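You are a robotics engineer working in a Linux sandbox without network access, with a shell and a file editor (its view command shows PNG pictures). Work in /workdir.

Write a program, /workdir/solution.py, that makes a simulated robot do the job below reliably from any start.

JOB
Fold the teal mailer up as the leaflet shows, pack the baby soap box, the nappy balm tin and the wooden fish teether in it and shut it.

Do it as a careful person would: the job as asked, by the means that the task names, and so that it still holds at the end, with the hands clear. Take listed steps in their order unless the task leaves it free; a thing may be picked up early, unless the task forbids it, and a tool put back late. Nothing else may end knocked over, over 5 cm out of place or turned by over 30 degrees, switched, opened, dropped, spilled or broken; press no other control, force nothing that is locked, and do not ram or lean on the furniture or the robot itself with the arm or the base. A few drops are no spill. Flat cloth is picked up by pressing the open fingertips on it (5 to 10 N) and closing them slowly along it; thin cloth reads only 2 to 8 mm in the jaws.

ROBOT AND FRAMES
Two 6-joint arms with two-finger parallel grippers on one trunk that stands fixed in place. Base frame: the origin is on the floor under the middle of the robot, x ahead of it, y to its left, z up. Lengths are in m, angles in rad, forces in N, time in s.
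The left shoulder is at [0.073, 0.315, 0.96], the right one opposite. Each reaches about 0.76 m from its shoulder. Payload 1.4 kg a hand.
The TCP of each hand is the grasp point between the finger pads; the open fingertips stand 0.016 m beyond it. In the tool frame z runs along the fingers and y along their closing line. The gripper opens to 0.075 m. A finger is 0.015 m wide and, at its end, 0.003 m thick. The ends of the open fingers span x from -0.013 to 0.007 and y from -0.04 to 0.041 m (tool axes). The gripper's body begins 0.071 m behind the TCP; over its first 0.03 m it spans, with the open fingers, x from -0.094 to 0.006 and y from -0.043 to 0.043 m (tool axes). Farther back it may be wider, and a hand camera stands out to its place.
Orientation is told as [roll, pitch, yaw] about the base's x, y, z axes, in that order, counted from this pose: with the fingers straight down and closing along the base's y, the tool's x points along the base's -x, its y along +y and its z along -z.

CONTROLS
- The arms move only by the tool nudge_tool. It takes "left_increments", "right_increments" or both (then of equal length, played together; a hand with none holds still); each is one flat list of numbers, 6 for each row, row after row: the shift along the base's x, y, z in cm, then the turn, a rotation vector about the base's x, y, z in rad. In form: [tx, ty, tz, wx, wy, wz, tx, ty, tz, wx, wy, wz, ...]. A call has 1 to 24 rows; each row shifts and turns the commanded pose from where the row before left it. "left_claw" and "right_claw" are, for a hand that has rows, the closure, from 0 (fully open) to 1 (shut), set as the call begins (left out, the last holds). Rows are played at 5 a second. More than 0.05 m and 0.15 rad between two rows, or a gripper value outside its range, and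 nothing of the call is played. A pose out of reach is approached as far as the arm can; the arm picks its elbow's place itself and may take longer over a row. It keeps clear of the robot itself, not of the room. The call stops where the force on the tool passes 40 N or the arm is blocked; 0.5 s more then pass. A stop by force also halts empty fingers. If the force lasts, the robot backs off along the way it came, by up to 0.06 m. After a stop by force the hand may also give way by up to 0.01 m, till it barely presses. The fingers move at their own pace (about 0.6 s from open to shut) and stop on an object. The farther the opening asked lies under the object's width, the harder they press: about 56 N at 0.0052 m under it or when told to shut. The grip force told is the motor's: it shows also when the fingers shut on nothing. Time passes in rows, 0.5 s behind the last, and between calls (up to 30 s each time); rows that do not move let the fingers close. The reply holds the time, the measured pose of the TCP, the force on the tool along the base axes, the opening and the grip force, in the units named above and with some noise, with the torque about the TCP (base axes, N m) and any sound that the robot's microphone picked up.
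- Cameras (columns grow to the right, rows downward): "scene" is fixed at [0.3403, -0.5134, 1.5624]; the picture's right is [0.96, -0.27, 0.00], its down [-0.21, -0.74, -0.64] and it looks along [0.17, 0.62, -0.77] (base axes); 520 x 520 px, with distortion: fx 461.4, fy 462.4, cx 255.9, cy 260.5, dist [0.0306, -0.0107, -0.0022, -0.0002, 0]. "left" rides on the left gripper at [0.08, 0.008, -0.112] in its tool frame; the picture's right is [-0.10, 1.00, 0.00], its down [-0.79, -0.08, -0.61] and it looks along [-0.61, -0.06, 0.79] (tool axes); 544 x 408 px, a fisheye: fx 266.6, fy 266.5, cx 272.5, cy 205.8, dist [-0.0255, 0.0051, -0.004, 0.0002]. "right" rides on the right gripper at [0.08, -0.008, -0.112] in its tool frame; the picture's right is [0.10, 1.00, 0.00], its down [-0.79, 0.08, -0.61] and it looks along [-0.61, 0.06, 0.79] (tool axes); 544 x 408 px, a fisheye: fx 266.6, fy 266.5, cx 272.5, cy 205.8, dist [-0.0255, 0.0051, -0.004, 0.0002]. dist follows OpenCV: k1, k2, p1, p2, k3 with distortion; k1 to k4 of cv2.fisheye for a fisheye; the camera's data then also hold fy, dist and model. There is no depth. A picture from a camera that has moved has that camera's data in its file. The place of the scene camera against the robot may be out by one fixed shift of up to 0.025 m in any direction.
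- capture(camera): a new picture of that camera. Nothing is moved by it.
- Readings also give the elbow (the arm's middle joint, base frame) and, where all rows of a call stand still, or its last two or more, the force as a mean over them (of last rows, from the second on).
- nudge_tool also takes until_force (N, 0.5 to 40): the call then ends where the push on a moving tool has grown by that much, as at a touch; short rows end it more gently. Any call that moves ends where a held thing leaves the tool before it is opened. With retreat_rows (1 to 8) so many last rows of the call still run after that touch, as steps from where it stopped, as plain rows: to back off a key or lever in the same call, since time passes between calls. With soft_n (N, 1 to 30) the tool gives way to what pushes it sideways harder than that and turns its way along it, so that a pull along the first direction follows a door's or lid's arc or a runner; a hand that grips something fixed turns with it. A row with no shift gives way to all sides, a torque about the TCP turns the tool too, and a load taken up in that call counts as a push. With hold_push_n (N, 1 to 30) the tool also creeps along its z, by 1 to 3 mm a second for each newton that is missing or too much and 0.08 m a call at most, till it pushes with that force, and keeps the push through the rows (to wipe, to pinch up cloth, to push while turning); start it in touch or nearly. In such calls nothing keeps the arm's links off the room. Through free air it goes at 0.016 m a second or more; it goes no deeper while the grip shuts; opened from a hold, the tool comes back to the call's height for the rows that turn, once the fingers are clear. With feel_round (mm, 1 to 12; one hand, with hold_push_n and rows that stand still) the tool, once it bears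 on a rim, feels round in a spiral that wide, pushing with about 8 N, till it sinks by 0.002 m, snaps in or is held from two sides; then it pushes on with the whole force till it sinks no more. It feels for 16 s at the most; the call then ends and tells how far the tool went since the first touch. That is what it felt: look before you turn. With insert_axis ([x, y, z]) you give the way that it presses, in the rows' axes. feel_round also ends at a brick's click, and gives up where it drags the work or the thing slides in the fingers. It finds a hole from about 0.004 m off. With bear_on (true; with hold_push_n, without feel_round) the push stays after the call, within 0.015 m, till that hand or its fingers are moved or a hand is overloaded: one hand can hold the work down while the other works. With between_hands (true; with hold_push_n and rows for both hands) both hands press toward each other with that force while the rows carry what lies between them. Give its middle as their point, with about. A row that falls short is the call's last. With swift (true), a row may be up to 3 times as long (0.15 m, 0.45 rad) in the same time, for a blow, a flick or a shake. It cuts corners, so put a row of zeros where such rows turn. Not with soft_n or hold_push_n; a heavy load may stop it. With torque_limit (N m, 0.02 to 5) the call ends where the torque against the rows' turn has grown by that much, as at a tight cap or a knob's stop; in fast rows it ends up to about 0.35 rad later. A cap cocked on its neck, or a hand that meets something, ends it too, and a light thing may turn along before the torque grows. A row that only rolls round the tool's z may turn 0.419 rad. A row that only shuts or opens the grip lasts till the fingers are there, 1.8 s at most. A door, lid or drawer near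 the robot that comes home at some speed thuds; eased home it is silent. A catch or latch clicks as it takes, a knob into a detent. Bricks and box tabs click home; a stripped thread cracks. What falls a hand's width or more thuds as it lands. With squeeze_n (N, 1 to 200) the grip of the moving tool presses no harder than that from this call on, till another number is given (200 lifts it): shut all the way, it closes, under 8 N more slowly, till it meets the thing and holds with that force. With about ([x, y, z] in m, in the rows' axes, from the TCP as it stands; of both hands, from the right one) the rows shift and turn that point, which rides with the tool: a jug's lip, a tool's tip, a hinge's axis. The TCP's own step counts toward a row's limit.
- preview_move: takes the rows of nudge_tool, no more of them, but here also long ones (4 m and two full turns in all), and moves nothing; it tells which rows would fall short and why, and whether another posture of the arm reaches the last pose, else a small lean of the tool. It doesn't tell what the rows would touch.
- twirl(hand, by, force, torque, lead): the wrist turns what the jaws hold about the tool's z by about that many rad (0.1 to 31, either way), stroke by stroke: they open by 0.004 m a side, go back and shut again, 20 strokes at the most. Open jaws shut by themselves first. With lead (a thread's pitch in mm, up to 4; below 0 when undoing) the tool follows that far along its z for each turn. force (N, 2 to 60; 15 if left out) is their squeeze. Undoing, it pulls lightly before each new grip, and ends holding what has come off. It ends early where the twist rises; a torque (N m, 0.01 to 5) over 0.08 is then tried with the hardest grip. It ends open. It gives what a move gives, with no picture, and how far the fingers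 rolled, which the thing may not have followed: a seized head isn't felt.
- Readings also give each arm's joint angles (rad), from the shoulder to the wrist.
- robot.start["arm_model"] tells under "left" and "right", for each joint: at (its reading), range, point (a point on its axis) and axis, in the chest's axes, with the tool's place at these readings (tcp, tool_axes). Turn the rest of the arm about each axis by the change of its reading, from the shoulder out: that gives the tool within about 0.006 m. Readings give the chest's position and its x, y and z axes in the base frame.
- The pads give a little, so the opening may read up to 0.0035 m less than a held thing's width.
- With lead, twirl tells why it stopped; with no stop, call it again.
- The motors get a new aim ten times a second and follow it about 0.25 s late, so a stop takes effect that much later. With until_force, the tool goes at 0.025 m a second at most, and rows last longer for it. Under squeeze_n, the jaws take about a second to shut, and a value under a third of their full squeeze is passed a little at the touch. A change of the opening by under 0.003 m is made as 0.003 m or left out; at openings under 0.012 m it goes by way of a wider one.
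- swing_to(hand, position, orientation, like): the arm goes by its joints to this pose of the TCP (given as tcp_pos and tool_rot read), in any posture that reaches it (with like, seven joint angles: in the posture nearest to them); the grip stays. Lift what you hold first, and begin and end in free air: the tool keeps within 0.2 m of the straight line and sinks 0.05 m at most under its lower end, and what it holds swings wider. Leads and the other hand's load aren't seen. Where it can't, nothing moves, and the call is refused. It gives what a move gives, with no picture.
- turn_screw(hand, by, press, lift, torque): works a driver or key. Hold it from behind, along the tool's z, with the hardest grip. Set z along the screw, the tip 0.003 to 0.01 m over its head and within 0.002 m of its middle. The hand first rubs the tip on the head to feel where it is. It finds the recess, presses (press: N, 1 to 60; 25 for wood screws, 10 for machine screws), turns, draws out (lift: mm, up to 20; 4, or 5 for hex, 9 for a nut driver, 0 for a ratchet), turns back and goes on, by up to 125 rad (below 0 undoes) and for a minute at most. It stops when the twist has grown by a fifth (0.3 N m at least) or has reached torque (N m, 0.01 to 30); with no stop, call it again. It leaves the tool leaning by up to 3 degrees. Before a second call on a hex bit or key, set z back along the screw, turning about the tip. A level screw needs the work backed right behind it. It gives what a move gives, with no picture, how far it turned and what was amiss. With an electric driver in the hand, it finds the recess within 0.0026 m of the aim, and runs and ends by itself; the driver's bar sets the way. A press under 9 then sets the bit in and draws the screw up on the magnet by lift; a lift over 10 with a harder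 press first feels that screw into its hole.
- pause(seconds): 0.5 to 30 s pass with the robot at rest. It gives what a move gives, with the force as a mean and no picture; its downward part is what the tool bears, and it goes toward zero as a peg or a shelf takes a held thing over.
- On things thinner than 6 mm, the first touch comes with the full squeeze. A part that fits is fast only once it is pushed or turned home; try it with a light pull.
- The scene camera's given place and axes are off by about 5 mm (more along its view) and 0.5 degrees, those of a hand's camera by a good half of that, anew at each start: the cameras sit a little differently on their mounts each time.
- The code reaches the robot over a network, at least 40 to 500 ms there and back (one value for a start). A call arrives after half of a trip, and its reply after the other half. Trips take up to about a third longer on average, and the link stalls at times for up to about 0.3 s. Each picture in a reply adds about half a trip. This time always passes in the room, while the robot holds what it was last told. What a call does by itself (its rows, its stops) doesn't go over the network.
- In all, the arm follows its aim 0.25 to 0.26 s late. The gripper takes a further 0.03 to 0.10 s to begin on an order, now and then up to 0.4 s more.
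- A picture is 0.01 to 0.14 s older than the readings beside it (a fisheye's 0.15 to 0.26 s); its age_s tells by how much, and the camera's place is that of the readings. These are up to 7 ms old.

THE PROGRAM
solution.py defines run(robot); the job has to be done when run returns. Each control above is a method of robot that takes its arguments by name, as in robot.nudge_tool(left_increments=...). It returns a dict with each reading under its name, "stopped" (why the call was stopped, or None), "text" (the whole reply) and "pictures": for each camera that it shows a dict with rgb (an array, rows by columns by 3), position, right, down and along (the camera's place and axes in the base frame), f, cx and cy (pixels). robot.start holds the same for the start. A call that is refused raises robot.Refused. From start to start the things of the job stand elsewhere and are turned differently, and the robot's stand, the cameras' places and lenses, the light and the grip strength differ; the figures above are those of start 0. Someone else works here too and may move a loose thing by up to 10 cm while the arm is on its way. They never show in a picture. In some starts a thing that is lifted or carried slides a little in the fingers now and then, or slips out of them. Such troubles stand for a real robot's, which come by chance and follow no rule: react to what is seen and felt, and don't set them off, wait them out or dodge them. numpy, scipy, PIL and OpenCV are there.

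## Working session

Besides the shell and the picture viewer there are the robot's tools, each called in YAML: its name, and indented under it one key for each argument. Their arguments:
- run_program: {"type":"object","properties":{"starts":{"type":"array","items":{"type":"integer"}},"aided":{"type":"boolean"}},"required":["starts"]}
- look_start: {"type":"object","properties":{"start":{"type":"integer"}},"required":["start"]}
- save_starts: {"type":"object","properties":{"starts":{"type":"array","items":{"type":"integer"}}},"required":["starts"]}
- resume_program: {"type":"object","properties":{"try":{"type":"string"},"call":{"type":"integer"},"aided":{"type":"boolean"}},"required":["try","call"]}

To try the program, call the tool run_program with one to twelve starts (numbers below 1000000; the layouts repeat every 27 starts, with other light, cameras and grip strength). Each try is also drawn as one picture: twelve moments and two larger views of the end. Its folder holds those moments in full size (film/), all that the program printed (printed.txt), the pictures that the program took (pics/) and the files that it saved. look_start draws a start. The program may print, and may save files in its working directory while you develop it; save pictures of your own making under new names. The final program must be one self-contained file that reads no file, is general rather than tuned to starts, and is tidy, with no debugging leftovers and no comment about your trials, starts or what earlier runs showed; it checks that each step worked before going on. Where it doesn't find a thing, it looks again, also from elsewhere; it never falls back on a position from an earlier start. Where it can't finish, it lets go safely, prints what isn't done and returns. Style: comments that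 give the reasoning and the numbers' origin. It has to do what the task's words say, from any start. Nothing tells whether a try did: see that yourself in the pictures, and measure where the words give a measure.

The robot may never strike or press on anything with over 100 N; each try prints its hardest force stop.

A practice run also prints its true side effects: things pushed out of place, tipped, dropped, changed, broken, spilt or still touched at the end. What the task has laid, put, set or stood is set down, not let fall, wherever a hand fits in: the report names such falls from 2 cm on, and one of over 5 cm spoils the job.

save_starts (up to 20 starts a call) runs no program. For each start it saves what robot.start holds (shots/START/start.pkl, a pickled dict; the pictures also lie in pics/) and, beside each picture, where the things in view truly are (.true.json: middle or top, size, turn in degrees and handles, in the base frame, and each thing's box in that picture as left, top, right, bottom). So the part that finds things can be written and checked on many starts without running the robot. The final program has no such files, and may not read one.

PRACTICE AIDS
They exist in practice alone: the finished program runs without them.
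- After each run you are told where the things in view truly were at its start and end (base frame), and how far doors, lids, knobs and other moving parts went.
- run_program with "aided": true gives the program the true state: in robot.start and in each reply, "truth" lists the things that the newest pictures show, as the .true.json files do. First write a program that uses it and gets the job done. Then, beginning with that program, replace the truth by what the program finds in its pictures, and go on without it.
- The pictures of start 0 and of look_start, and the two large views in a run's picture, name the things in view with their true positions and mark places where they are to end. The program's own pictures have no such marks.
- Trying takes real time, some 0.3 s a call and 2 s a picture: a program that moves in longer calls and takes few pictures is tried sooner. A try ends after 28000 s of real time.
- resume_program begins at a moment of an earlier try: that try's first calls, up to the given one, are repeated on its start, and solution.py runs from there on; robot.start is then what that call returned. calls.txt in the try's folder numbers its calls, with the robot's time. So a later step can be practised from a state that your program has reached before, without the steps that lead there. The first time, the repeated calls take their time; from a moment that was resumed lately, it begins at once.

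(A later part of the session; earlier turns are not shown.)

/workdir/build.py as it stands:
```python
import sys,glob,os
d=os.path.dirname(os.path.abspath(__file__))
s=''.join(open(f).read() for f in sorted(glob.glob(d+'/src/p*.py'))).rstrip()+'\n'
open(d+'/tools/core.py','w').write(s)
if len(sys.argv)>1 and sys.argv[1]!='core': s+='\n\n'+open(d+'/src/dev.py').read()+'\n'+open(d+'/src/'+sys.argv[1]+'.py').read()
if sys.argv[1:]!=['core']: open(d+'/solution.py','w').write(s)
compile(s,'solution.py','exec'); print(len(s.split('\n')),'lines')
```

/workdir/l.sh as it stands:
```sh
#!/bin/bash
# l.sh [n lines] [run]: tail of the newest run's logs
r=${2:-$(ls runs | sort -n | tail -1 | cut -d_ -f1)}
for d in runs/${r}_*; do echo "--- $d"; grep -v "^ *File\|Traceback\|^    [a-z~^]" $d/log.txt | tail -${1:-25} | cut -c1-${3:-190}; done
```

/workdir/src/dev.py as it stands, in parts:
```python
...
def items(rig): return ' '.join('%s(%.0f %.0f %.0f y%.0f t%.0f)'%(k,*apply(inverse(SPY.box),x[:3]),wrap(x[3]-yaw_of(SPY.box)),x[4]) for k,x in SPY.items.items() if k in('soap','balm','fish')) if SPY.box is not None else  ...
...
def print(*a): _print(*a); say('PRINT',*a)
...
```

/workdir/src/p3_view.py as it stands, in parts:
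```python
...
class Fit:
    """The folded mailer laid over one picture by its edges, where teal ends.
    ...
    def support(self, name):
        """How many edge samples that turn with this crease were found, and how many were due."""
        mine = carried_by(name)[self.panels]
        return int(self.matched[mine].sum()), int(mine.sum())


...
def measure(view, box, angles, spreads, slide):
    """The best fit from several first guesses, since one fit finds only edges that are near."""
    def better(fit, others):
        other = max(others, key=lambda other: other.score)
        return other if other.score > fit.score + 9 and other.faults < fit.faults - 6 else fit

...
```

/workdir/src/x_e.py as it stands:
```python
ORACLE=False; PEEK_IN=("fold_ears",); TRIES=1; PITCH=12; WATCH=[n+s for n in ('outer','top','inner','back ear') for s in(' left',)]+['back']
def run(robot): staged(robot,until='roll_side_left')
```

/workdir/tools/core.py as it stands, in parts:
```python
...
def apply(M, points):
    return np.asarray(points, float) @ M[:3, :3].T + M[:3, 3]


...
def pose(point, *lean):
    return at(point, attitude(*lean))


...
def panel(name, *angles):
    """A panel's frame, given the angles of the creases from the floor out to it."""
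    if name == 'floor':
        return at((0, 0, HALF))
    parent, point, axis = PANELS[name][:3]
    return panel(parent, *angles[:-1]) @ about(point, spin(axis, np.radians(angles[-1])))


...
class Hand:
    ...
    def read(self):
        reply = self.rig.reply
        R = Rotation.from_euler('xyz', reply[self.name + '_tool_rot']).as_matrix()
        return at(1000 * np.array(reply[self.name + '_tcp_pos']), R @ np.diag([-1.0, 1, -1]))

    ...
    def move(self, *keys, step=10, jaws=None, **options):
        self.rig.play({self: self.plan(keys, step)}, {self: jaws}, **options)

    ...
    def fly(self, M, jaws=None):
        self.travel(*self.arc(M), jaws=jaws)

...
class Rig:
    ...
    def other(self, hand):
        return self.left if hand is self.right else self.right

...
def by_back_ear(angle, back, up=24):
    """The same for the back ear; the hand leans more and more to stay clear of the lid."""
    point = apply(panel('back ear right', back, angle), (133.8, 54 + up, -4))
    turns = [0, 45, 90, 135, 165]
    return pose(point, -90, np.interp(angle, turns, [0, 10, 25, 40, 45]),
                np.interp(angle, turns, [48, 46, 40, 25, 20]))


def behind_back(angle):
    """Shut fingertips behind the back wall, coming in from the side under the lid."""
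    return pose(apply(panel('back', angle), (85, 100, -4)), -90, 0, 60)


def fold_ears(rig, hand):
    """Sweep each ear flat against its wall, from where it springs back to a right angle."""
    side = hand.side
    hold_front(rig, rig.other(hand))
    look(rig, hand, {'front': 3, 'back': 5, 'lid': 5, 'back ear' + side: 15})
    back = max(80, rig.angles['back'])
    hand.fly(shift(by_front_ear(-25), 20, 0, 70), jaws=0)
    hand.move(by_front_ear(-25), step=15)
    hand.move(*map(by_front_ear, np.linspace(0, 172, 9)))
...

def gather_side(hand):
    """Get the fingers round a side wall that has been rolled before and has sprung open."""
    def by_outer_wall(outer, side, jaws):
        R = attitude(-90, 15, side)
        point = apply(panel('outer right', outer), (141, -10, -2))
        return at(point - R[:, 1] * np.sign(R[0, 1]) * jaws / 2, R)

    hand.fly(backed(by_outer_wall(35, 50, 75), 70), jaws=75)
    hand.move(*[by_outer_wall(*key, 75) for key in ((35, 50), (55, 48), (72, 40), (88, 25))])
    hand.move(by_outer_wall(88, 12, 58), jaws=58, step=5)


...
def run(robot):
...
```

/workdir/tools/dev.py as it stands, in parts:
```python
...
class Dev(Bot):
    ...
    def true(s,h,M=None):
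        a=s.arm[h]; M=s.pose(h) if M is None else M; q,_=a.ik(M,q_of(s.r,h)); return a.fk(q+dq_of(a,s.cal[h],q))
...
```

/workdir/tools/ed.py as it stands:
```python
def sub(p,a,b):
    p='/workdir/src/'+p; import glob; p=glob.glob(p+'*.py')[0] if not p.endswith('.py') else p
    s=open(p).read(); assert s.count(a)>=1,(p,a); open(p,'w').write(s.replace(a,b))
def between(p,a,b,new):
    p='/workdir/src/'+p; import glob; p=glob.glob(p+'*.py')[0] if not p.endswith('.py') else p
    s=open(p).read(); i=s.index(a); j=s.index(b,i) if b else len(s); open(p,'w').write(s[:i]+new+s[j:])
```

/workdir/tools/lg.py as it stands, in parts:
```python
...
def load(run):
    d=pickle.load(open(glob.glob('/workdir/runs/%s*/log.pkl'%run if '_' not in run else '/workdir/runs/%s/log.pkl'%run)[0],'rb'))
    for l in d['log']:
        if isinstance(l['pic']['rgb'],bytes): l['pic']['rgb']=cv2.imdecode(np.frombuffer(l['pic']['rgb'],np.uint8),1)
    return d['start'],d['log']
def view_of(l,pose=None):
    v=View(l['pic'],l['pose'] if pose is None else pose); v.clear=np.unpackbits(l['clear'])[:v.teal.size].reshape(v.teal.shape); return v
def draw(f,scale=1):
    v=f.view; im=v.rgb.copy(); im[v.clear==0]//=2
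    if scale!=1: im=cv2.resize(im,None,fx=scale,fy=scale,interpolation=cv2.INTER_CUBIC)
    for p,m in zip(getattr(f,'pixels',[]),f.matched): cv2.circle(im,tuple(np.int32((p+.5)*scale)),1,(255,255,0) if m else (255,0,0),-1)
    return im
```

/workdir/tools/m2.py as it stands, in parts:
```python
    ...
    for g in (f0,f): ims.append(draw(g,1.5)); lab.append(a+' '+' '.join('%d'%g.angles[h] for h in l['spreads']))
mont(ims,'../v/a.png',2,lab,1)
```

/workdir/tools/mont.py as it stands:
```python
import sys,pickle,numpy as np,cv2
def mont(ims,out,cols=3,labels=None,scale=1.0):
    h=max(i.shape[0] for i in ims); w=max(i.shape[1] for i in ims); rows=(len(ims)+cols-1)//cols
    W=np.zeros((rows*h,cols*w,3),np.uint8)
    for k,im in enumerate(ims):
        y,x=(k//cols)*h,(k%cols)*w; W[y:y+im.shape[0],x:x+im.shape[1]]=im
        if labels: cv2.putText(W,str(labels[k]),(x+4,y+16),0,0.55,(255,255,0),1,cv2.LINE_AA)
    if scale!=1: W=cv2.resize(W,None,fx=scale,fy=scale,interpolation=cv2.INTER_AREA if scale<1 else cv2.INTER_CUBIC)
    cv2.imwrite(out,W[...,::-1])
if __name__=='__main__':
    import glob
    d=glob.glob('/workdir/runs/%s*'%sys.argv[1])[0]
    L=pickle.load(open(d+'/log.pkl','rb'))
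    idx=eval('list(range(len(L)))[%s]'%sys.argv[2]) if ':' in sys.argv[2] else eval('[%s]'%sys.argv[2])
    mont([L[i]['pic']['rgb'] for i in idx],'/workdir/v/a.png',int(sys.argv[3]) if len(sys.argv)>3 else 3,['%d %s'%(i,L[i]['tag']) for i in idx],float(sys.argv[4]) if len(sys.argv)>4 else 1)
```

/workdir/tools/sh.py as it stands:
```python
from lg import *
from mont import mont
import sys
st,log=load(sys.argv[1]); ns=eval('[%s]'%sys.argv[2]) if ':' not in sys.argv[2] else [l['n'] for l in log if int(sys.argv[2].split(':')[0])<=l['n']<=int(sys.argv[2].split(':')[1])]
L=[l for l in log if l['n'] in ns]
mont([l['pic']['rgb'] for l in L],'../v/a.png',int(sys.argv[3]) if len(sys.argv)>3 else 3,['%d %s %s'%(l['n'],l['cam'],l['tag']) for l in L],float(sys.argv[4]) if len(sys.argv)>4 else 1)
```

```bash
cd /workdir && ./l.sh 20
```

```text
--- runs/127_start45
  #353 fold_ears:1497 l [136 -21  81] lag [ 0 -1  2] F [ 0  0 -1] op 0.0 bel=-19 back=74 box(1 -3 -0.5)
  #355 fold_ears:1499 l [161  99  53] lag [ 0  1 -1] F [-1 -6  1] op 0.0 bel=-19 back=74 box(1 -4 -0.5)
  #357 fold_ears:1500 l [122  85  20] lag [-1  0  2] F [ 0  5 -1] op 0.0 bel=-19 back=74 box(1 -4 -0.5)
  #359 fold_ears:1501 l [89 85 32] lag [-1  0  2] F [ 0 -2  1] op 0.0 bel=-19 back=74 box(1 -4 -0.5)
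  #361 fold_ears:1502 l [87 41 41] lag [-2 -8  2] F [ 2  4 -1] op 0.0 bel=-7 back=112 box(1 -4 -0.3)
  #363 fold_ears:1503 l [86 66 45] lag [-1  0  1] F [ 0 -5  1] op 0.0 bel=-16 back=95 box(2 -4 -0.8)
  #365 fold_ears:1504 l [124  77  29] lag [ 1  0 -3] F [0 0 0] op 0.0 bel=-16 back=84 box(2 -4 -0.8)
  #367 fold_ears:1505 l [105  23  25] lag [-2 -2  1] F [ 0  1 -2] op 0.0 bel=81 back=84 box(2 -4 -0.8)
  #369 fold_ears:1508 r [ 49 -56  58] lag [-3  2  0] F [ 3 -4  0] op 2.6 l [105  30  32] lag [-1 -3  1] F [ 1 -1  1] op 0.0 bel=75 back=78 box(7 -6 -1.8) tilt 13
  #371 fold_ears:1510 l [84 30 29] lag [-3  2  3] F [ 0  3 -2] op 0.0 bel=112 back=78 box(7 -6 -1.8) tilt 13
  #373 fold_ears:1510 l [77 37 27] lag [-5  3  2] F [1 0 2] op 0.0 bel=128 back=69 box(7 -6 -1.8) tilt 13
  #375 fold_ears:1510 l [70 47 24] lag [-4  5  3] F [ 1 -1  1] op 0.0 bel=153 back=66 box(7 -4 -1.8) tilt 13
  #377 fold_ears:1511 l [115  32  32] lag [ 0 -1  0] F [ 0 -2  1] op 0.0 bel=78 back=66 box(6 -4 -1.8) tilt 13
  #379 fold_ears:1512 r [ 47 -62  35] lag [-1 -2 -1] F [-1  1 13] op 2.6 bel=78 back=71 box(6 -9 -1.1)
  #381 fold_ears:1514 l [127 -44  33] lag [-1  0  1] F [ 0  3 -2] op 0.0 bel=78 back=72 box(6 -9 -1.1)
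  #383 fold_ears:1515 l [ 93 -25  33] lag [-1 -2  1] F [ 1 -3  2] op 0.0 bel=78 back=72 box(6 -9 -1.0)
  #385 fold_ears:1516 l [159 -30  69] lag [1 0 1] F [ 1  0 -2] op 0.0 bel=78 back=72 box(6 -9 -1.0)
#388 look fold_ears left 288/309 err (0 2 -0.1) moved (7 -7 -1.1) front 87/90 back 75/72 lid -27/-24? fel 78/82 bel 77/78 | off:  
==== roll_side_left at call 390, t=517, real 62
PRINT ok 390
```

```bash
cd /workdir && python3 - <<'E'
import sys; sys.path.insert(0,'tools')
from ed import *
between('p6',"    hand.move(behind, step=15)\n    hand.move(pose((125, 88, 34)","    # An ear that the hand has brushed",'''    hand.move(behind, step=15)
    hand.move(*[by_back_ear(a, min(88, back + 4)) for a in np.linspace(-25, 172, 11)],
              (by_back_ear(172, min(88, back + 4)), (0, 2 * (back > 86), 0)))
    hand.move(*[by_back_ear(a, back) for a in (130, 100, 70)], step=15)
    if back < 86:  # the wall has been pushed over a little: set it up again from behind
        def behind_lid(back, lid):
            return pose(apply(panel('lid', back, lid), (88, 140, -8)), -90, 0, 70)
        hand.move(*[pose(p, -90, 0, 60) for p in ((135, 45, 40), (140, 100, 45))], behind_lid(70, -40), step=15)
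        for lid in (-10, 5, 20, 35):
            hand.move(behind_lid(80, -25), behind_lid(93, lid), step=6)
            hand.move(behind_lid(80, -25), behind_lid(72, -35), step=4)
        hand.move(pose((150, 105, 60), -90, 0, 60), step=15)
''')
E
sed -i "s/+\['back'\]/+['back','lid']/" src/x_e.py; python3 build.py x_e
```

```text
2133 lines
```

resume_program:
  try: "122_start45"
  call: 341
  aided: true

```text
start 45: the program ran to its end; ended at 535 s after 51 calls; force stops 0; side effects: gift mailer front is still touched; picture: runs/128_start45/film.png
truly, at the start (base frame, m): teal mailer middle [0.563, 0.039, 0.741], turned 81.0 degrees; baby soap box middle [0.508, 0.395, 0.749], turned -120.0 degrees; teal mailer inside top [0.559, 0.039, 0.743], turned 81.0 degrees; nappy balm tin middle [0.363, 0.484, 0.749], turned -72.0 degrees; wooden fish teether middle [0.442, -0.382, 0.749], turned 17.0 degrees; teal mailer left lid wing middle [0.383, -0.049, 0.741], turned to 0.0 degrees (shut 90.0, open 0.0); teal mailer tuck flap middle [0.323, 0.075, 0.741], turned to -0.0 degrees (shut 90.0, open 0.0); teal mailer lid middle [0.4, 0.063, 0.741], turned to -0.0 degrees (shut 90.0, open 0.0); teal mailer left back ear middle [0.464, -0.071, 0.741], turned to 0.0 degrees (shut 90.0, open 0.0); teal mailer back wall middle [0.48, 0.051, 0.741], turned to -0.0 degrees (shut 90.0, open 0.0); teal mailer right lid wing middle [0.416, 0.175, 0.741], turned to 0.0 degrees (shut 90.0, open 0.0); teal mailer left outer wall middle [0.543, -0.092, 0.741], turned to -0.0 degrees (shut 90.0, open 0.0); teal mailer left wall top middle [0.538, -0.124, 0.741], turned to 0.0 degrees (shut 90.0, open 0.0); teal mailer left inner wall middle [0.534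, -0.156, 0.741], turned to 0.0 degrees (shut 90.0, open 0.0); teal mailer right back ear middle [0.5, 0.173, 0.741], turned to 0.0 degrees (shut 90.0, open 0.0); teal mailer left front ear middle [0.625, -0.096, 0.741], turned to -0.0 degrees (shut 90.0, open 0.0)
truly, at the end (base frame, m): teal mailer middle [0.415, 0.001, 0.741], turned -89.0 degrees; baby soap box middle [0.508, 0.395, 0.749], turned -120.0 degrees; teal mailer inside top [0.419, 0.001, 0.743], turned -89.0 degrees; wooden fish teether middle [0.442, -0.382, 0.749], turned 17.0 degrees; teal mailer front wall middle [0.361, 0.0, 0.77], turned to 88.9 degrees (shut 90.0, open 0.0); teal mailer right front ear middle [0.363, -0.124, 0.769], turned to 0.2 degrees (shut 90.0, open 0.0); teal mailer right outer wall middle [0.418, -0.132, 0.742], turned to 0.6 degrees (shut 90.0, open 0.0); teal mailer left lid wing middle [0.496, 0.116, 0.847], turned to 1.5 degrees (shut 90.0, open 0.0); teal mailer left front ear middle [0.382, 0.104, 0.77], turned to 81.8 degrees (shut 90.0, open 0.0); teal mailer left wall top middle [0.412, 0.166, 0.742], turned to -0.0 degrees (shut 90.0, open 0.0); teal mailer left inner wall middle [0.411, 0.197, 0.742], turned to -0.0 degrees (shut 90.0, open 0.0); teal mailer back wall middle [0.472, 0.002, 0.771], turned to 84.7 degrees (shut 90.0, open 0.0); teal mailer left back ear middle [0.446, 0.103, 0.771], turned to 86.3 degrees (shut 90.0, open 0.0); teal mailer left outer wall middle [0.413, 0.133, 0.742], turned to 0.5 degrees (shut 90.0, open 0.0); teal mailer right wall top middle [0.419, -0.164, 0.742], turned to 0.0 degrees (shut 90.0, open 0.0); teal mailer right back ear middle [0.482, -0.12, 0.768], turned to -18.4 degrees (shut 90.0, open 0.0)
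truly, parts that move: teal mailer left lid wing turns from 90 (shut) to 0 (open) degrees: 0 at the start, 0 to 9.5 on the way, 1.5 at the end; teal mailer tuck flap turns from 90 (shut) to 0 (open) degrees: -0 at the start, -0 to -0 on the way, -0 at the end; teal mailer lid turns from 90 (shut) to 0 (open) degrees: -0 at the start, -26 to -0 on the way, -21.7 at the end; teal mailer left back ear turns from 90 (shut) to 0 (open) degrees: 0 at the start, -18.8 to 166.9 on the way, 86.3 at the end; teal mailer back wall turns from 90 (shut) to 0 (open) degrees: -0 at the start, -0 to 92.6 on the way, 84.7 at the end; teal mailer right lid wing turns from 90 (shut) to 0 (open) degrees: 0 at the start, 0 to 14.8 on the way, 14.8 at the end; teal mailer left outer wall turns from 90 (shut) to 0 (open) degrees: -0 at the start, -0 to 0.5 on the way, 0.5 at the end; teal mailer left wall top turns from 90 (shut) to 0 (open) degrees: 0 at the start, 0 to 0 on the way, -0 at the end
ok 392
```

```bash
cd /workdir && ./l.sh 19
```

```text
--- runs/128_start45
  #357 fold_ears:1500 l [122  85  20] lag [-1  0  2] F [ 0  5 -1] op 0.0 lid=-26? bel=-19 back=74 box(1 -4 -0.5)
  #359 fold_ears:1501 l [67 44 24] lag [0 4 3] F [ 2 -2  2] op 0.0 lid=-26 bel=167 back=72 box(1 -4 -0.5)
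  #361 fold_ears:1503 l [115  29  30] lag [ 0 -1  1] F [ 1 -3  1] op 0.0 lid=-26? bel=86 back=72 box(1 -4 -0.5)
  #363 fold_ears:1507 l [ 90 102  58] lag [-2  0  5] F [ 2 -4  0] op 0.0 lid=-26 bel=86 back=74 box(3 -3 -1.4)
  #365 fold_ears:1509 l [90 65 80] lag [-2 -2  6] F [ 2  6 -3] op 0.0 lid=-22 bel=86 back=92 box(3 -3 -1.8) tilt 3
  #367 fold_ears:1510 l [87 99 67] lag [1 0 0] F [-2 -5  1] op 0.0 lid=-22 bel=86 back=85 box(3 -3 -1.4)
  #369 fold_ears:1509 l [90 58 85] lag [-2 -3  4] F [ 2  5 -1] op 0.0 lid=-16 bel=86 back=93 box(3 -4 -0.8) tilt 2
  #371 fold_ears:1510 l [87 99 68] lag [ 1  0 -1] F [ 0 -6  2] op 0.0 lid=-22 bel=86 back=85 box(3 -4 -0.8)
  #373 fold_ears:1509 l [89 52 87] lag [-1 -5  2] F [ 1  5 -1] op 0.0 lid=-14 bel=86 back=93 box(3 -5 -0.8) tilt 3
  #375 fold_ears:1510 l [87 99 67] lag [1 0 0] F [-1 -5  1] op 0.0 lid=-22 bel=86 back=85 box(3 -5 -0.5)
  #377 fold_ears:1509 l [90 48 85] lag [-2 -8  1] F [ 2  7 -1] op 0.0 lid=-13 bel=86 back=93 box(2 -7 0.2) tilt 4
  #379 fold_ears:1510 l [ 88 101  66] lag [ 0 -2  1] F [ 0 -2  2] op 0.0 lid=-22 bel=86 back=85 box(2 -7 0.3)
  #381 fold_ears:1511 l [149 107  62] lag [ 1 -2 -2] F [1 4 1] op 0.0 lid=-22? bel=86 back=85 box(2 -7 0.3)
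  #383 fold_ears:1513 l [126 -43  34] lag [ 0 -1 -1] F [ 1  3 -2] op 0.0 lid=-22? bel=86 back=85 box(2 -7 0.3)
  #385 fold_ears:1514 l [ 92 -25  34] lag [-1 -2  0] F [ 0 -3  2] op 0.0 lid=-22? bel=86 back=85 box(2 -7 0.3)
  #387 fold_ears:1515 l [159 -30  69] lag [1 0 1] F [ 0  1 -2] op 0.0 lid=-22? bel=86 back=85 box(2 -7 0.3)
#390 look fold_ears left 292/319 err (1 2 -0.0) moved (3 -5 0.3) front 87/89 back 87/85 lid -24/-22? fel 79/82 bel 85/86 | off:  
==== roll_side_left at call 392, t=535, real 78
PRINT ok 392
```

```bash
cd /workdir && python3 - <<'E'
import sys; sys.path.insert(0,'tools')
from ed import *
between('p6',"def behind_back(angle):","def fold_ears",'''def set_up_back(hand):
    """Push the back wall upright by its lid, whose weight would otherwise draw it down again."""
    def behind_lid(back, lid):
        return pose(apply(panel('lid', back, lid), (88, 140, -8)), -90, 0, 70)

    hand.move(pose((145, 100, 45), -90, 0, 60), behind_lid(70, -40), step=15)
    hand.move(behind_lid(80, -25), behind_lid(93, 0), step=6)  # at 93 the ear meets the floor
    hand.move(behind_lid(80, -25), behind_lid(72, -35), step=4)
    hand.move(pose((155, 105, 60), -90, 0, 60), step=15)


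''')
between('p6',"    if back < 86:  # the wall has been pushed over","    # An ear that the hand has brushed",'''    if back < 86:  # no side wall holds it yet, so the sweep has pushed it over a little
        hand.move(pose((135, 45, 40), -90, 0, 60), step=15)
        set_up_back(hand)
''')
sub('p6','''    else:
        gather_side(hand)
''','''    else:
        if rig.angles['back'] < 84:  # its ear then stands too high for the top strip
            hand.fly(pose((210, 100, 70), -90, 0, 60), jaws=0)
            set_up_back(hand)
            hand.move(pose((210, 90, 80), -90, 0, 55), step=20)
        gather_side(hand)
''')
E
grep "look\|tipped\|PRINT" runs/122_start46/log.txt | sed -n 4,22p | cut -c1-200; cat src/p3_view.py | sed -n '/^class Fit/,$p'
```

```text
#295 look lift_wing right 257/262 err (0 0 -0.3) moved (1 2 -0.1) wr 4/4? | off:  
#328 look lift_wing right 126/130 err (0 -1 -0.4) moved (1 -0 -0.2) wr 46/45 | off:  
#344 look raise_back right 168/173 err (0 -0 -0.4) moved (-1 -1 0.0) wr 46/45 | off:  
#365 look raise_back right 182/189 err (-1 1 0.1) moved (-2 0 -0.1) back 85/86 lid -19/-22 wr -45/12 ber -44/-40 bel -40/-40 | off:  
#370 look raise_front right 181/190 err (-1 0 -0.1) moved (-0 -1 0.0) front 3/1 back 84/86 lid -19/-22 | off: wr -45/12 
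#378 tipped 231/288 tilt 38/39 [434.   2. 791.] [436.   2.] ber=-29 back=75 wr=12 lid=-28 bel=-29
#395 look raise_front left 183/224 err (0 1 -0.3) moved (-3 9 -0.1) front 86/88 back 83/74 lid 28/-28 wr -42/12 ber -21/-18 bel -20/-28? | off:  
#400 look fold_ears left 189/231 err (-1 2 -0.2) moved (-1 1 0.3) front 85/88 back 82/74 lid 29/-28 bel -22/-28? | off: wr -42/11 
#419 look fold_ears left 206/264 err (1 2 -0.2) moved (5 -2 -0.5) front 86/88 back 45/80 lid 24/-25? fel 81/83 bel 63/85 | off: wr -42/11 
#439 look raise_side left 222/313 err (2 1 -0.4) moved (1 -4 0.0) front 87/90 back 46/80 lid 23/-25? ol 86/87 | off: wr -42/11 
#494 look roll_side left 158/205 err (1 1 -0.3) moved (-5 -1 0.9) back 87/88 lid -29/-29 | off: wr -42/11 
#504 look hold_front left 272/351 err (1 2 -0.0) moved (-2 1 0.3) front 87/90 back 89/88 lid -31/-29 | off: wr -42/11 
#517 look fold_ears right 217/230 err (1 1 -0.3) moved (1 2 -0.0) front 87/90 back 90/88 lid -31/-28 ber -22/-18? | off: wr -42/11 
#532 look fold_ears right 278/308 err (-0 1 -0.3) moved (-6 3 1.8) front 88/90 back 89/88 lid -30/-29? fer 87/89 ber 84/84? | off: wr -42/12 
#552 look raise_side right 252/277 err (-3 -0 -0.1) moved (2 -2 -1.7) front 88/90 back 88/88? lid -28/-29? or 88/89 | off: wr -42/12 
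#606 look roll_side right 166/186 err (-0 1 -0.5) moved (4 -0 -1.0) back 89/89 lid -30/-29 | off: wr -42/12 
#616 look pack left 253/336 err (2 1 0.2) moved (2 1 0.7) back 90/89 lid -30/-29 | off: wr -42/12 
#641 look pack left 267/336 err (-1 1 -0.1) moved (-2 -1 -0.4) back 89/89 lid -28/-29 | off: wr -42/12 
#646 look pack left 274/363 err (3 1 -0.1) moved (3 -0 0.1) back 89/89 lid -29/-29 | off: wr -42/12 
class Fit:
    """The folded mailer laid over one picture by its edges, where teal ends.

    The unknowns are the mailer's place on the table, a small error of the camera's pose, and the
    creases named in `spreads`; each is tied to its first guess by its spread.
    """

    def __init__(self, view, box, angles, spreads, slide, camera=(1.5, 0.35)):
        self.view, self.guess, self.hinges = view, (box, angles), list(spreads)
        self.spread = np.r_[slide, slide, slide / 2.5, [camera[0]] * 3, [camera[1]] * 3,
                            list(spreads.values())]
        self.adopt(np.zeros(len(self.spread)))
        for doubt in (1, 0.8, 0.6, 0.4, 0.25, 0.15, 0.08, 0.04, 0.02):
            self.improve(doubt)
        self.faults = self.stray_pixels(self.angles) / 25 + (~self.matched).sum()
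        self.score = 0.3 * self.matched.sum() - self.faults

    def adopt(self, x):
        self.x, (box, angles) = x, self.guess
        self.box = shift(box @ at(R=rz(x[2])), x[0], x[1], 0)
        self.angles = {**angles, **{h: angles.get(h, 0) + d for h, d in zip(self.hinges, x[9:])}}
        # Moving the mailer about the camera is the same as moving the camera the other way.
        self.error = shift(about(self.view.pose[:3, 3], from_vector(np.radians(x[6:9]))), *x[3:6])

    def frames(self, angles):
        return np.array([self.error @ self.box @ M for M in panel_frames(angles).values()])

    def edges(self, frames):
        """The edge samples that the camera should see, with their pixels and outward normals."""
        view, eye, M = self.view, self.view.pose[:3, 3], frames[EDGE_PANEL]
        points = np.einsum('nij,nj->ni', M[:, :3, :3], EDGE_POINT) + M[:, :3, 3]
        out, face = np.einsum('nij,nj->ni', M[:, :3, :3], EDGE_OUT), M[:, :3, 2]
        sight = points - eye
        range_ = np.linalg.norm(sight, axis=1)
        sight /= range_[:, None]
        facing = (face * sight).sum(1)
        across = np.cross(np.cross(face, out), sight)
        across /= np.linalg.norm(across, axis=1, keepdims=True) + 1e-9
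        across *= np.sign((across * out).sum(1))[:, None]
        # A cut edge is brown, so teal ends at the near face; a crease is teal all round.
        points += HALF * np.where(EDGE_CUT[:, None], -np.sign(facing)[:, None] * face, across)
        pixel = range_ / view.lens['f']
        seen = crosses(frames, eye, points, EDGE_PANEL) > 1 - 4 / range_
        alone = np.isinf(crosses(frames, eye, points + across * (2 + 3 * pixel)[:, None]))
        brown = EDGE_CUT & (-(out * sight).sum(1) * 2 * HALF > 1.5 * pixel)
        brown &= crosses(frames, eye, points + 3 * out, EDGE_PANEL) > 1 + 4 / range_
        pixels = view.project(points)
        free = view.sample(view.clear, pixels[None])[0] > 0
        use = np.flatnonzero(seen & (alone | brown) & free & (np.abs(facing) > 0.07))
        points, pixels = points[use], pixels[use]
        slope = np.stack([view.project(points + e) - pixels for e in np.eye(3)], -1)
        along = np.einsum('nij,nj->ni', slope, np.cross(face, out)[use])
        normals = along[:, ::-1] * [1, -1] / (np.linalg.norm(along, axis=1, keepdims=True) + 1e-9)
        gain = np.einsum('ni,nij->nj', normals, slope)
        sign = np.sign((gain * across[use]).sum(1))[:, None]
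        return EDGE_PANEL[use], points, pixels, normals * sign, gain * sign

    def improve(self, doubt):
        frames = self.frames(self.angles)
        self.panels, points, pixels, normals, gain = self.edges(frames)
        self.matched, self.doubt = np.zeros(len(points), bool), np.diag(self.spread ** 2)
        if len(points) < 5:
            return

        def swing(axis, point):
            return np.radians((gain * np.cross(axis, points - point)).sum(1))

        columns = [gain[:, 0], gain[:, 1], swing((0, 0, 1), self.box[:3, 3]), *gain.T]
        columns += [swing(axis, self.view.pose[:3, 3]) for axis in np.eye(3)]
        for hinge in self.hinges:
            M, (_, point, axis, _, _) = frames[NAMES.index(hinge)], PANELS[hinge]
            columns.append(swing(M[:3, :3] @ axis, apply(M, point)) * carried_by(hinge)[self.panels])
        J = np.array(columns).T

        # Seek each edge along its normal, as far as the doubt that is left could have moved it.
        reach = np.clip(doubt * np.linalg.norm(J * self.spread, axis=1), 1.5, 25)
        steps = np.arange(-int(2 * reach.max()) - 2, int(2 * reach.max()) + 2.1, 0.5)
        line = pixels[:, None] + steps[:, None] * normals[:, None]
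        teal, clear = self.view.sample(self.view.teal, line), self.view.sample(self.view.clear, line)
        teal = np.clip(teal, -0.1, 0.5)
        drop = (teal[:, :-6] - teal[:, 6:]) * (teal[:, :-6] > 0.15) * clear[:, :-6] * clear[:, 6:]
        steps = steps[3:-3]
        best = np.argmax(drop * np.exp(-0.5 * (steps / reach[:, None]) ** 2), 1)
        near = drop * (np.abs(steps - steps[best, None]) <= 2)
        found = near.max(1) > 0.15
        miss = (near ** 2 @ steps) / ((near ** 2).sum(1) + 1e-9)

        # Neighbouring samples err together, so four of them count as one with a pixel's error.
        left, prior = miss, np.diag(self.spread ** -2.0)
        for width in (1, 0.6, 0.4):
            weight = found / (1 + (left / (1 + width * reach)) ** 2) ** 2 / (4 + reach ** 2)
            inform = J.T @ (J * weight[:, None]) + prior
            step = np.linalg.solve(inform, J.T @ (weight * miss) - prior @ self.x)
            left = miss - J @ step
        self.adopt(self.x + step)
        self.matched = found & (np.abs(left) < 1.5)
        self.doubt, self.pixels = np.linalg.inv(inform), pixels

    def stray_pixels(self, angles):
        """How many pixels are teal without card to explain them, or the other way round."""
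        M = self.frames(angles)[EDGE_PANEL]
        pixels = self.view.project(np.einsum('nij,nj->ni', M[:, :3, :3], EDGE_POINT) + M[:, :3, 3])
        card = np.zeros_like(self.view.clear)
        for k in range(len(NAMES)):
            cv2.fillPoly(card, [np.int32(16 * np.clip(pixels[EDGE_PANEL == k], -2000, 2000))], 1, shift=4)
        wrong = (card ^ (self.view.teal > 0.12)) & self.view.clear
        return int(cv2.morphologyEx(wrong, cv2.MORPH_OPEN, np.ones((4, 4), np.uint8)).sum())

    def good(self, share):
        return self.matched.sum() >= max(40, share * len(self.matched))

    def support(self, name):
        """How many edge samples that turn with this crease were found, and how many were due."""
        mine = carried_by(name)[self.panels]
        return int(self.matched[mine].sum()), int(mine.sum())


def likely_places(view, box, angles):
    """Where else the mailer may stand: the places at which most of its faces fall on teal."""
    frames = np.array(list(panel_frames(angles).values()))[EDGE_PANEL[::2]]
    inside = (EDGE_POINT - 5 * EDGE_OUT)[::2]
    points = np.einsum('nij,nj->ni', frames[:, :3, :3], inside) + frames[:, :3, 3]
    vote = np.float32(np.where(view.teal > 0.15, 1, -2) * (view.clear > 0))
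    moves = block(range(-120, 121, 10), range(-120, 121, 10), [0])
    best = []
    for turn in range(-40, 41, 8):
        M = box @ at(R=rz(turn))
        scores = view.sample(vote, view.project(apply(M, points) + moves[:, None])).sum(1)
        best.append((scores.max(), shift(M, *moves[scores.argmax()])))
    return [M for _, M in sorted(best, key=lambda hit: -hit[0])[:3]]


def measure(view, box, angles, spreads, slide):
    """The best fit from several first guesses, since one fit finds only edges that are near."""
    def better(fit, others):
        other = max(others, key=lambda other: other.score)
        return other if other.score > fit.score + 9 and other.faults < fit.faults - 6 else fit

    def refolded(fit):
        for hinge in 2 * sorted(spreads, key=NAMES.index):
            found, due = fit.support(hinge)
            if spreads[hinge] > 4 and fit.faults > 12 and (due - found > max(5, due / 4) or due < 8):
                fits = [Fit(view, fit.box, {**fit.angles, hinge: guess}, spreads, slide)
                        for guess in range(-45, 100, 18)]
                # No crease comes to rest much beyond a right angle.
                fit = better(fit, [other for other in fits if other.angles[hinge] < 105] or [fit])
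        return fit

    first = Fit(view, box, angles, spreads, slide)
    fit = refolded(first)
    if not (first.good(0.7) or fit.good(0.8)):
        moved = max((Fit(view, M, angles, spreads, 8) for M in likely_places(view, box, angles)),
                    key=lambda other: other.score)
        fit = better(fit, [refolded(moved)])
    return fit


def find_blank(view):
    """The flat blank's rough pose: its shape is slid and turned over the rectified table."""
    step, half = 6.0, 47  # the blank reaches 250 mm from its middle
    centre, size = (480, 50), (2 * half + 121,) * 2
    plane = at((*centre, TABLE + 2 * HALF))
    teal = view.rectify(view.teal, plane, size, step)
    vote = np.where(teal > 0.15, 1, -1) * (view.rectify(view.clear, plane, size, step) > 0)
    best = (-np.inf,)
    for yaw in range(0, 360, 4):
        shape = np.zeros((2 * half + 1,) * 2, np.uint8)
        for panel in PANELS.values():
            corners = (panel[3] - MIDDLE[:2]) @ rz(yaw)[:2, :2].T / step + half
            cv2.fillPoly(shape, [np.int32(corners * 16)], 1, shift=4)
        template = 2.0 * shape - cv2.dilate(shape, np.ones((9, 9), np.uint8))
        scores = cv2.matchTemplate(np.float32(vote), np.float32(template), cv2.TM_CCORR)
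        _, score, _, corner = cv2.minMaxLoc(scores)
        if score > best[0]:
            middle = centre + (np.array(corner) + half - (size[0] - 1) / 2) * step
            best = score, on_table(*middle, yaw) @ inverse(at(MIDDLE))
    return best[1]
```

```bash
cd /workdir && python3 build.py core && ls tools && cat tools/lg.py && cd tools && python3 sh.py 122_start46 365,395,419,439 2 1
```

```text
1990 lines
__pycache__
base.py
box.py
c1.py
c10.py
c11.py
c2.py
c3.py
c4.py
c5.py
c6.py
c7.py
c8.py
c9.py
cam.py
core.py
dev.py
ed.py
flat.py
geo.py
l1.py
l2.py
l3.py
l4.py
l5.py
l6.py
lg.py
m1.py
m2.py
mg.py
mo.py
mock.py
mont.py
o1.py
r1.py
rg.py
sh.py
steps.py
sv.py
t1.py
t2.py
tab.py
from core import *
import pickle,glob,time
np.set_printoptions(suppress=True,precision=3,linewidth=220)
def load(run):
    d=pickle.load(open(glob.glob('/workdir/runs/%s*/log.pkl'%run if '_' not in run else '/workdir/runs/%s/log.pkl'%run)[0],'rb'))
    for l in d['log']:
        if isinstance(l['pic']['rgb'],bytes): l['pic']['rgb']=cv2.imdecode(np.frombuffer(l['pic']['rgb'],np.uint8),1)
    return d['start'],d['log']
def view_of(l,pose=None):
    v=View(l['pic'],l['pose'] if pose is None else pose); v.clear=np.unpackbits(l['clear'])[:v.teal.size].reshape(v.teal.shape); return v
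def draw(f,scale=1):
    v=f.view; im=v.rgb.copy(); im[v.clear==0]//=2
    if scale!=1: im=cv2.resize(im,None,fx=scale,fy=scale,interpolation=cv2.INTER_CUBIC)
    for p,m in zip(getattr(f,'pixels',[]),f.matched): cv2.circle(im,tuple(np.int32((p+.5)*scale)),1,(255,255,0) if m else (255,0,0),-1)
    return im
```

View /workdir/v/a.png

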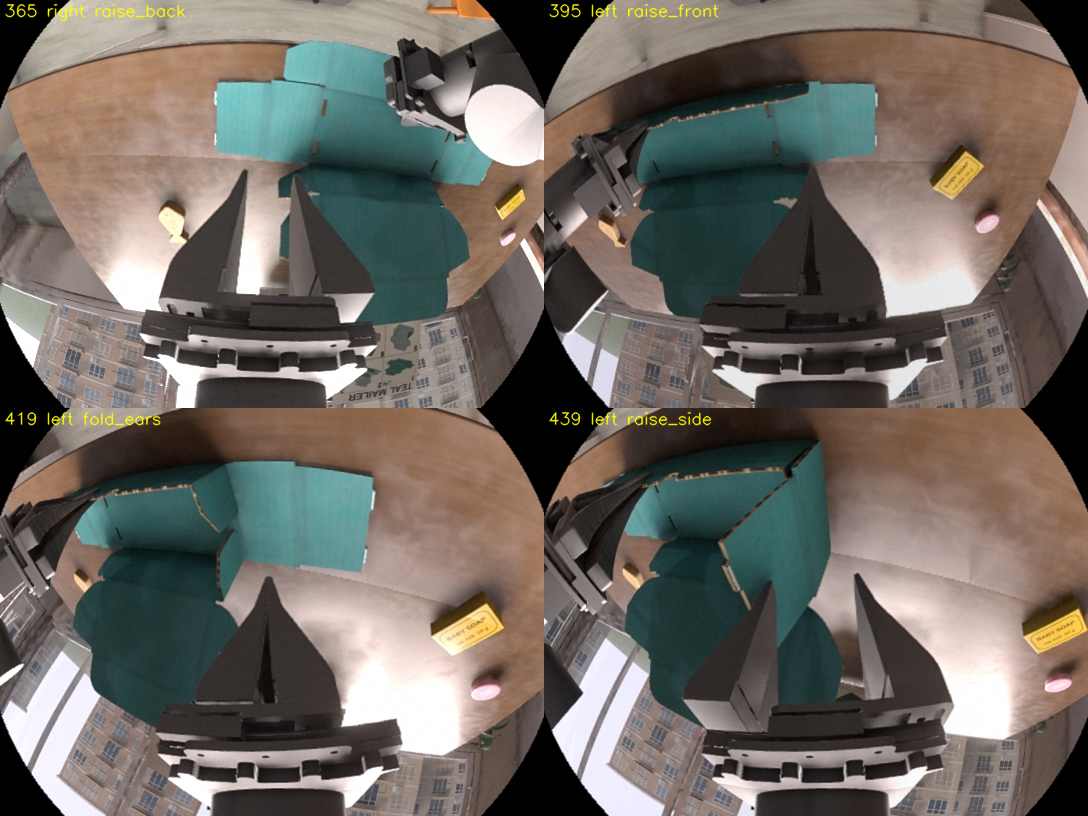

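```bash
cd /workdir && sed -n '1,/^class Fit/p' src/p3_view.py; cd tools; cat > w1.py <<'E'
from lg import *
from mont import mont
st,log=load('122_start46'); ims=[]
for l in log:
    if l['n'] in (365,395):
        v=view_of(l); ims+=[np.uint8(np.clip(v.teal*2.5+.25,0,1)*255)[...,None].repeat(3,2)*np.where(v.clear,1,0)[...,None].astype(np.uint8)]
        f=Fit(v,l['guess'][0],l['guess'][1],l['spreads'],l['slide']); g=measure(v,l['guess'][0],l['guess'][1],l['spreads'],l['slide']); ims+=[draw(f)]
        for x in (f,g): print(l['n'],x.score,x.faults,x.matched.sum(),len(x.matched),{k:round(x.angles[k]) for k in l['spreads']})
mont(ims,'../v/a.png',2,['']*4,1)
E
python3 w1.py
```

```text
# ------------------------------------------------------------------------------------ seeing

def block(xs, ys, zs):
    return np.array([(x, y, z) for x in xs for y in ys for z in zs], float)


def hand_parts(opening):
    """Convex parts of a hand in the fingertips' frame, after the sizes given for the gripper."""
    profile = [(3, 0), (-4, 0), (-44, -44), (-96, -70), (3, -40), (3, -80), (-96, -80)]
    parts = [np.array([(x, s * (opening / 2 + t), z) for x, z in profile for t in (0, 2 - 0.31 * z)])
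             for s in (1, -1)]
    parts.append(block((-96, 8), np.linspace(-52, 52, 7), (-76, -98, -120)))
    parts.append(block((-78, -14), (-32, 0, 32), (-110, -160, -210)))
    return parts


class View:
    """One picture with the camera's pose, its tealness, and where the robot is in the way."""

    def __init__(self, picture, pose):
        self.lens, self.pose, self.rgb = picture, pose, picture['rgb']
        soft = cv2.GaussianBlur(self.rgb.astype(np.float32), (0, 0), 0.7)
        # Green and blue over red, against the brightness: card reads about 0.5, in shadow too,
        # and wood, the things and the robot read 0 or less.
        self.teal = (soft[..., 1:].mean(-1) - soft[..., 0]) / (soft.mean(-1) + 12)
        self.clear = np.zeros(self.teal.shape, np.uint8)
        self.clear[3:-3, 3:-3] = 1
        if picture['model'] == 'fisheye':  # its picture ends in a circle
            rows, columns = np.indices(self.teal.shape)
            self.clear[np.hypot(columns - picture['cx'], rows - picture['cy']) > 262] = 0

    def project(self, points):
        x, y, z = np.moveaxis(apply(inverse(self.pose), points), -1, 0)
        lens, k = self.lens, self.lens['dist']
        if lens['model'] == 'fisheye':
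            r = np.hypot(x, y) + 1e-9
            t = np.minimum(np.arctan2(r, z), 1.5)
            scale = t * np.polyval([k[3], k[2], k[1], k[0], 1], t * t) / r
        else:
            z = np.maximum(z, 1)
            scale = np.polyval([k[1], k[0], 1], np.minimum((x * x + y * y) / (z * z), 1)) / z
        return np.stack([lens['f'] * x * scale + lens['cx'], lens['fy'] * y * scale + lens['cy']], -1)

    def hide(self, part):
        if apply(inverse(self.pose), part)[:, 2].max() > 20:
            hull = cv2.convexHull(np.int32(np.clip(self.project(part), -2000, 2000)))
            cv2.fillConvexPoly(self.clear, hull, 0)
            cv2.polylines(self.clear, [hull], True, 0, 7)

    @staticmethod
    def sample(image, pixels):
        pixels = np.float32(pixels)
        return cv2.remap(image, pixels[..., 0], pixels[..., 1], cv2.INTER_LINEAR)

    def rectify(self, image, plane, size, step):
        """`image` seen square on to the plane z = 0 of a frame, rows along its y."""
        u, v = np.meshgrid(*[(np.arange(n) - (n - 1) / 2) * step for n in size])
        return self.sample(image, self.project(apply(plane, np.stack([u, v, 0 * u], -1))))


class Fit:
365 35.24 18.759999999999998 180 196 {'back': 85, 'lid': -20, 'wing right': 10, 'back ear right': -44, 'back ear left': -40}
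365 44.84 9.76 182 189 {'back': 85, 'lid': -19, 'wing right': -45, 'back ear right': -44, 'back ear left': -40}
395 -47.14000000000001 103.84 189 244 {'front': 86, 'back': 83, 'lid': -22, 'wing right': -42, 'back ear right': -21, 'back ear left': -23}
395 -38.06000000000001 92.96000000000001 183 224 {'front': 86, 'back': 83, 'lid': 28, 'wing right': -42, 'back ear right': -21, 'back ear left': -20}
```

View /workdir/v/a.png

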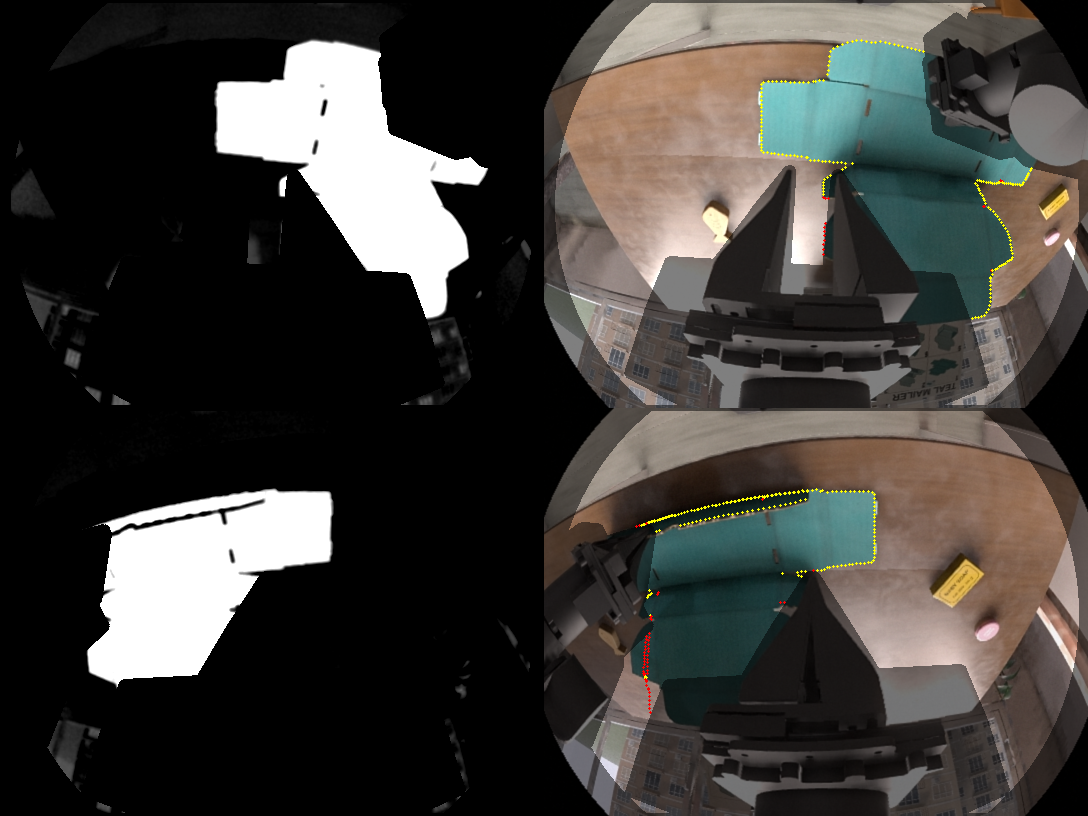

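```bash
cd /workdir/tools; head -30 m2.py; head -20 rg.py; grep -n "measure(\|Fit(" ../src/p*.py | grep -v "p3_view"
```

```text
from lg import *
from mont import mont
import sys
ims=[];lab=[]
for a in sys.argv[1:]:
    run,n=a.split(':'); st,log=load(run); l=[l for l in log if l['n']==int(n)][0]
    v=view_of(l); box,ang=l['guess']
    f0=Fit(v,box,ang,l['spreads'],l['slide']); f=measure(v,box,ang,l['spreads'],l['slide'])
    for g in (f0,f): ims.append(draw(g,1.5)); lab.append(a+' '+' '.join('%d'%g.angles[h] for h in l['spreads']))
mont(ims,'../v/a.png',2,lab,1)
from core import *
import pickle
np.set_printoptions(suppress=True,precision=2,linewidth=220)
def mkrig(start=0):
    st=pickle.load(open('/workdir/runs/097_start13/log.pkl','rb'))['start'] if 0 else pickle.load(open('/workdir/shots/%d/start.pkl'%start,'rb'))
    class R: start=st
    return Rig(R)
../src/p3c_calibration.py:46:        fit = None if self.blank is None else Fit(view, self.blank, {}, {}, 1e-3, (12, 2.5))
../src/p3c_calibration.py:48:            fit = Fit(view, find_blank(view), {}, {}, 1e-3, (12, 2.5))
../src/p6_fold.py:18:    fit = max((measure(view, rig.box, {**rig.angles, **guess}, spreads, slide) for guess in guesses),
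../src/p6_fold.py:121:    fit = max((Fit(view, shift(rig.box @ tipped(a, 85), slid, 0, 0), angles, spreads, 1e-3, (8, 3))
```

```bash
cd /workdir && python3 - <<'E'
import sys; sys.path.insert(0,'tools')
from ed import *
import re
s=open('src/p3_view.py').read(); old=s[s.index('def measure('):s.index('def find_blank')]
open('tools/old_measure.py','w').write('from core import *\n'+old.replace('def measure(','def old_measure('))
between('p3_',"    def refolded(fit):","    first = Fit(",'''    def refolds(fit, hinge):
        found, due = fit.support(hinge)
        if spreads[hinge] <= 4 or (due - found <= max(5, due / 4) and due >= 8):
            return []
        # Only the lid and the back ears get bent backwards, and no crease rests much beyond square.
        lowest = -45 if hinge.startswith(('lid', 'back ear')) else -9
        fits = [Fit(view, fit.box, {**fit.angles, hinge: guess}, spreads, slide)
                for guess in range(lowest, 100, 18)]
        return [other for other in fits if lowest - 12 < other.angles[hinge] < 105]

    def refolded(fit, rounds=3):
        if not rounds or fit.faults <= 12:
            return fit
        best = better(fit, [fit] + [other for hinge in spreads for other in refolds(fit, hinge)])
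        return fit if best is fit else refolded(best, rounds - 1)

''')
E
python3 build.py core; cd tools; cat > w2.py <<'E'
from lg import *
from old_measure import old_measure
import sys,os
from multiprocessing import Pool
os.environ['OMP_NUM_THREADS']='1'; cv2.setNumThreads(1)
def job(run):
    rng=np.random.default_rng(len(run)+int(run[-2:])); st,log=load(run); out=[]
    for l in log:
        if 'spreads' not in l or l['box'] is None or l['tilt']>2: continue
        v=view_of(l); box,ang=l['guess']; sp=l['spreads']; true=l['ang']
        if 'outer left' in sp and 'top left' in sp or 'top right' in sp: continue
        ang={**ang,**{k:t for k,t in true.items() if abs(ang.get(k,0)-t)>35 and k not in sp}}
        cases=[('plain',ang)]; hs=[h for h in sp if sp[h]>4]
        if hs and rng.random()<.25:
            h=hs[rng.integers(len(hs))]; t=true.get(h,0); cases.append(('off '+h,{**ang,h:t+(45 if t<45 else -45)}))
        for c,a in cases:
            r=[]
            for m in (old_measure,measure):
                t0=time.process_time(); f=m(v,box,a,sp,l['slide']); r.append(([(h,round(f.angles[h]),round(true.get(h,0))) for h in sp if abs(f.angles[h]-true.get(h,0))>15],time.process_time()-t0))
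            out.append((run,l['n'],l['tag'],c,r))
    return out
if __name__=='__main__':
    runs=[os.path.basename(d) for r in sys.argv[1:] for d in sorted(glob.glob('../runs/%s*'%r))]
    O=sum(Pool(2).map(job,runs,1),[])
    for kind in ('plain','off'):
        S=[o for o in O if o[3].startswith(kind)]
        print(kind,len(S),'wrong old/new',[sum(bool(o[4][k][0]) for o in S) for k in (0,1)],'time',[round(np.mean([o[4][k][1] for o in S]),2) for k in (0,1)],[round(max([o[4][k][1] for o in S]),1) for k in (0,1)])
        for o in S:
            if (o[4][0][0] or o[4][1][0]) if kind=='plain' else bool(o[4][0][0])!=bool(o[4][1][0]): print('  ',*o[:4],o[4][0][0],'->',o[4][1][0])
E
OMP_NUM_THREADS=1 timeout 570 python3 w2.py 122_ 121_start3[1345]
```

```text
1996 lines
```

```bash
cd /workdir/tools; (OMP_NUM_THREADS=1 OPENBLAS_NUM_THREADS=1 timeout 2400 python3 w2.py 122_start4[0246] 121_start3[14] > ../v/w2.txt 2>&1); cat ../v/w2.txt
```

```text
plain 211 wrong old/new [13, 9] time [np.float64(1.24), np.float64(0.93)] [15.1, 13.5]
   122_start40 731 fold_tuck plain [('tuck', 99, 65), ('wing left', 44, 96)] -> [('tuck', 99, 65), ('wing left', 44, 96)]
   122_start40 746 lower_lid plain [('wing left', 44, 96)] -> [('wing left', 44, 96)]
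   122_start40 757 tuck_in plain [('lid', 101, 54), ('tuck', 70, 132), ('wing left', -25, 96)] -> [('tuck', 102, 132), ('wing left', 44, 96)]
   122_start42 782 tuck_in plain [('lid', 97, 52), ('tuck', 81, 134), ('wing left', -27, 92)] -> [('tuck', 95, 134)]
   122_start44 682 tuck_in plain [('lid', 102, 51), ('tuck', 63, 137), ('wing left', -25, 89)] -> [('tuck', 99, 137)]
   122_start46 365 raise_back plain [('wing right', -45, 12)] -> []
   122_start46 395 raise_front plain [('lid', 28, -28), ('wing right', -42, 12)] -> []
   122_start46 400 fold_ears plain [('back', 46, 74), ('lid', 30, -28)] -> []
   122_start46 439 raise_side plain [('back', 49, 80), ('lid', 24, -25)] -> [('back', 49, 80), ('lid', 24, -25)]
   122_start46 494 roll_side plain [('back', 56, 88), ('lid', 17, -29)] -> []
   122_start46 826 tuck_in plain [('lid', 98, 46), ('tuck', 67, 140), ('wing left', -28, 96)] -> [('tuck', 103, 140)]
   121_start31 666 tuck_in plain [('lid', 102, 50), ('tuck', 81, 137), ('wing left', -24, 89)] -> [('tuck', 103, 137)]
   121_start34 871 tuck_in plain [('lid', 100, 50), ('tuck', 68, 138), ('wing left', -26, 88)] -> [('tuck', 98, 138)]
off 47 wrong old/new [14, 9] time [np.float64(2.61), np.float64(2.11)] [10.4, 11.5]
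   122_start40 302 raise_front off lid [('back', 51, 86), ('lid', 27, -21)] -> []
   122_start40 537 roll_side off lid [('back', 59, 89), ('lid', 16, -29)] -> []
   122_start42 296 raise_front off front [('front', -20, 1)] -> []
   122_start44 359 fold_ears off lid [('back', 59, 88), ('lid', 15, -28)] -> []
   122_start46 419 fold_ears off lid [('back ear left', 63, 85)] -> []
```

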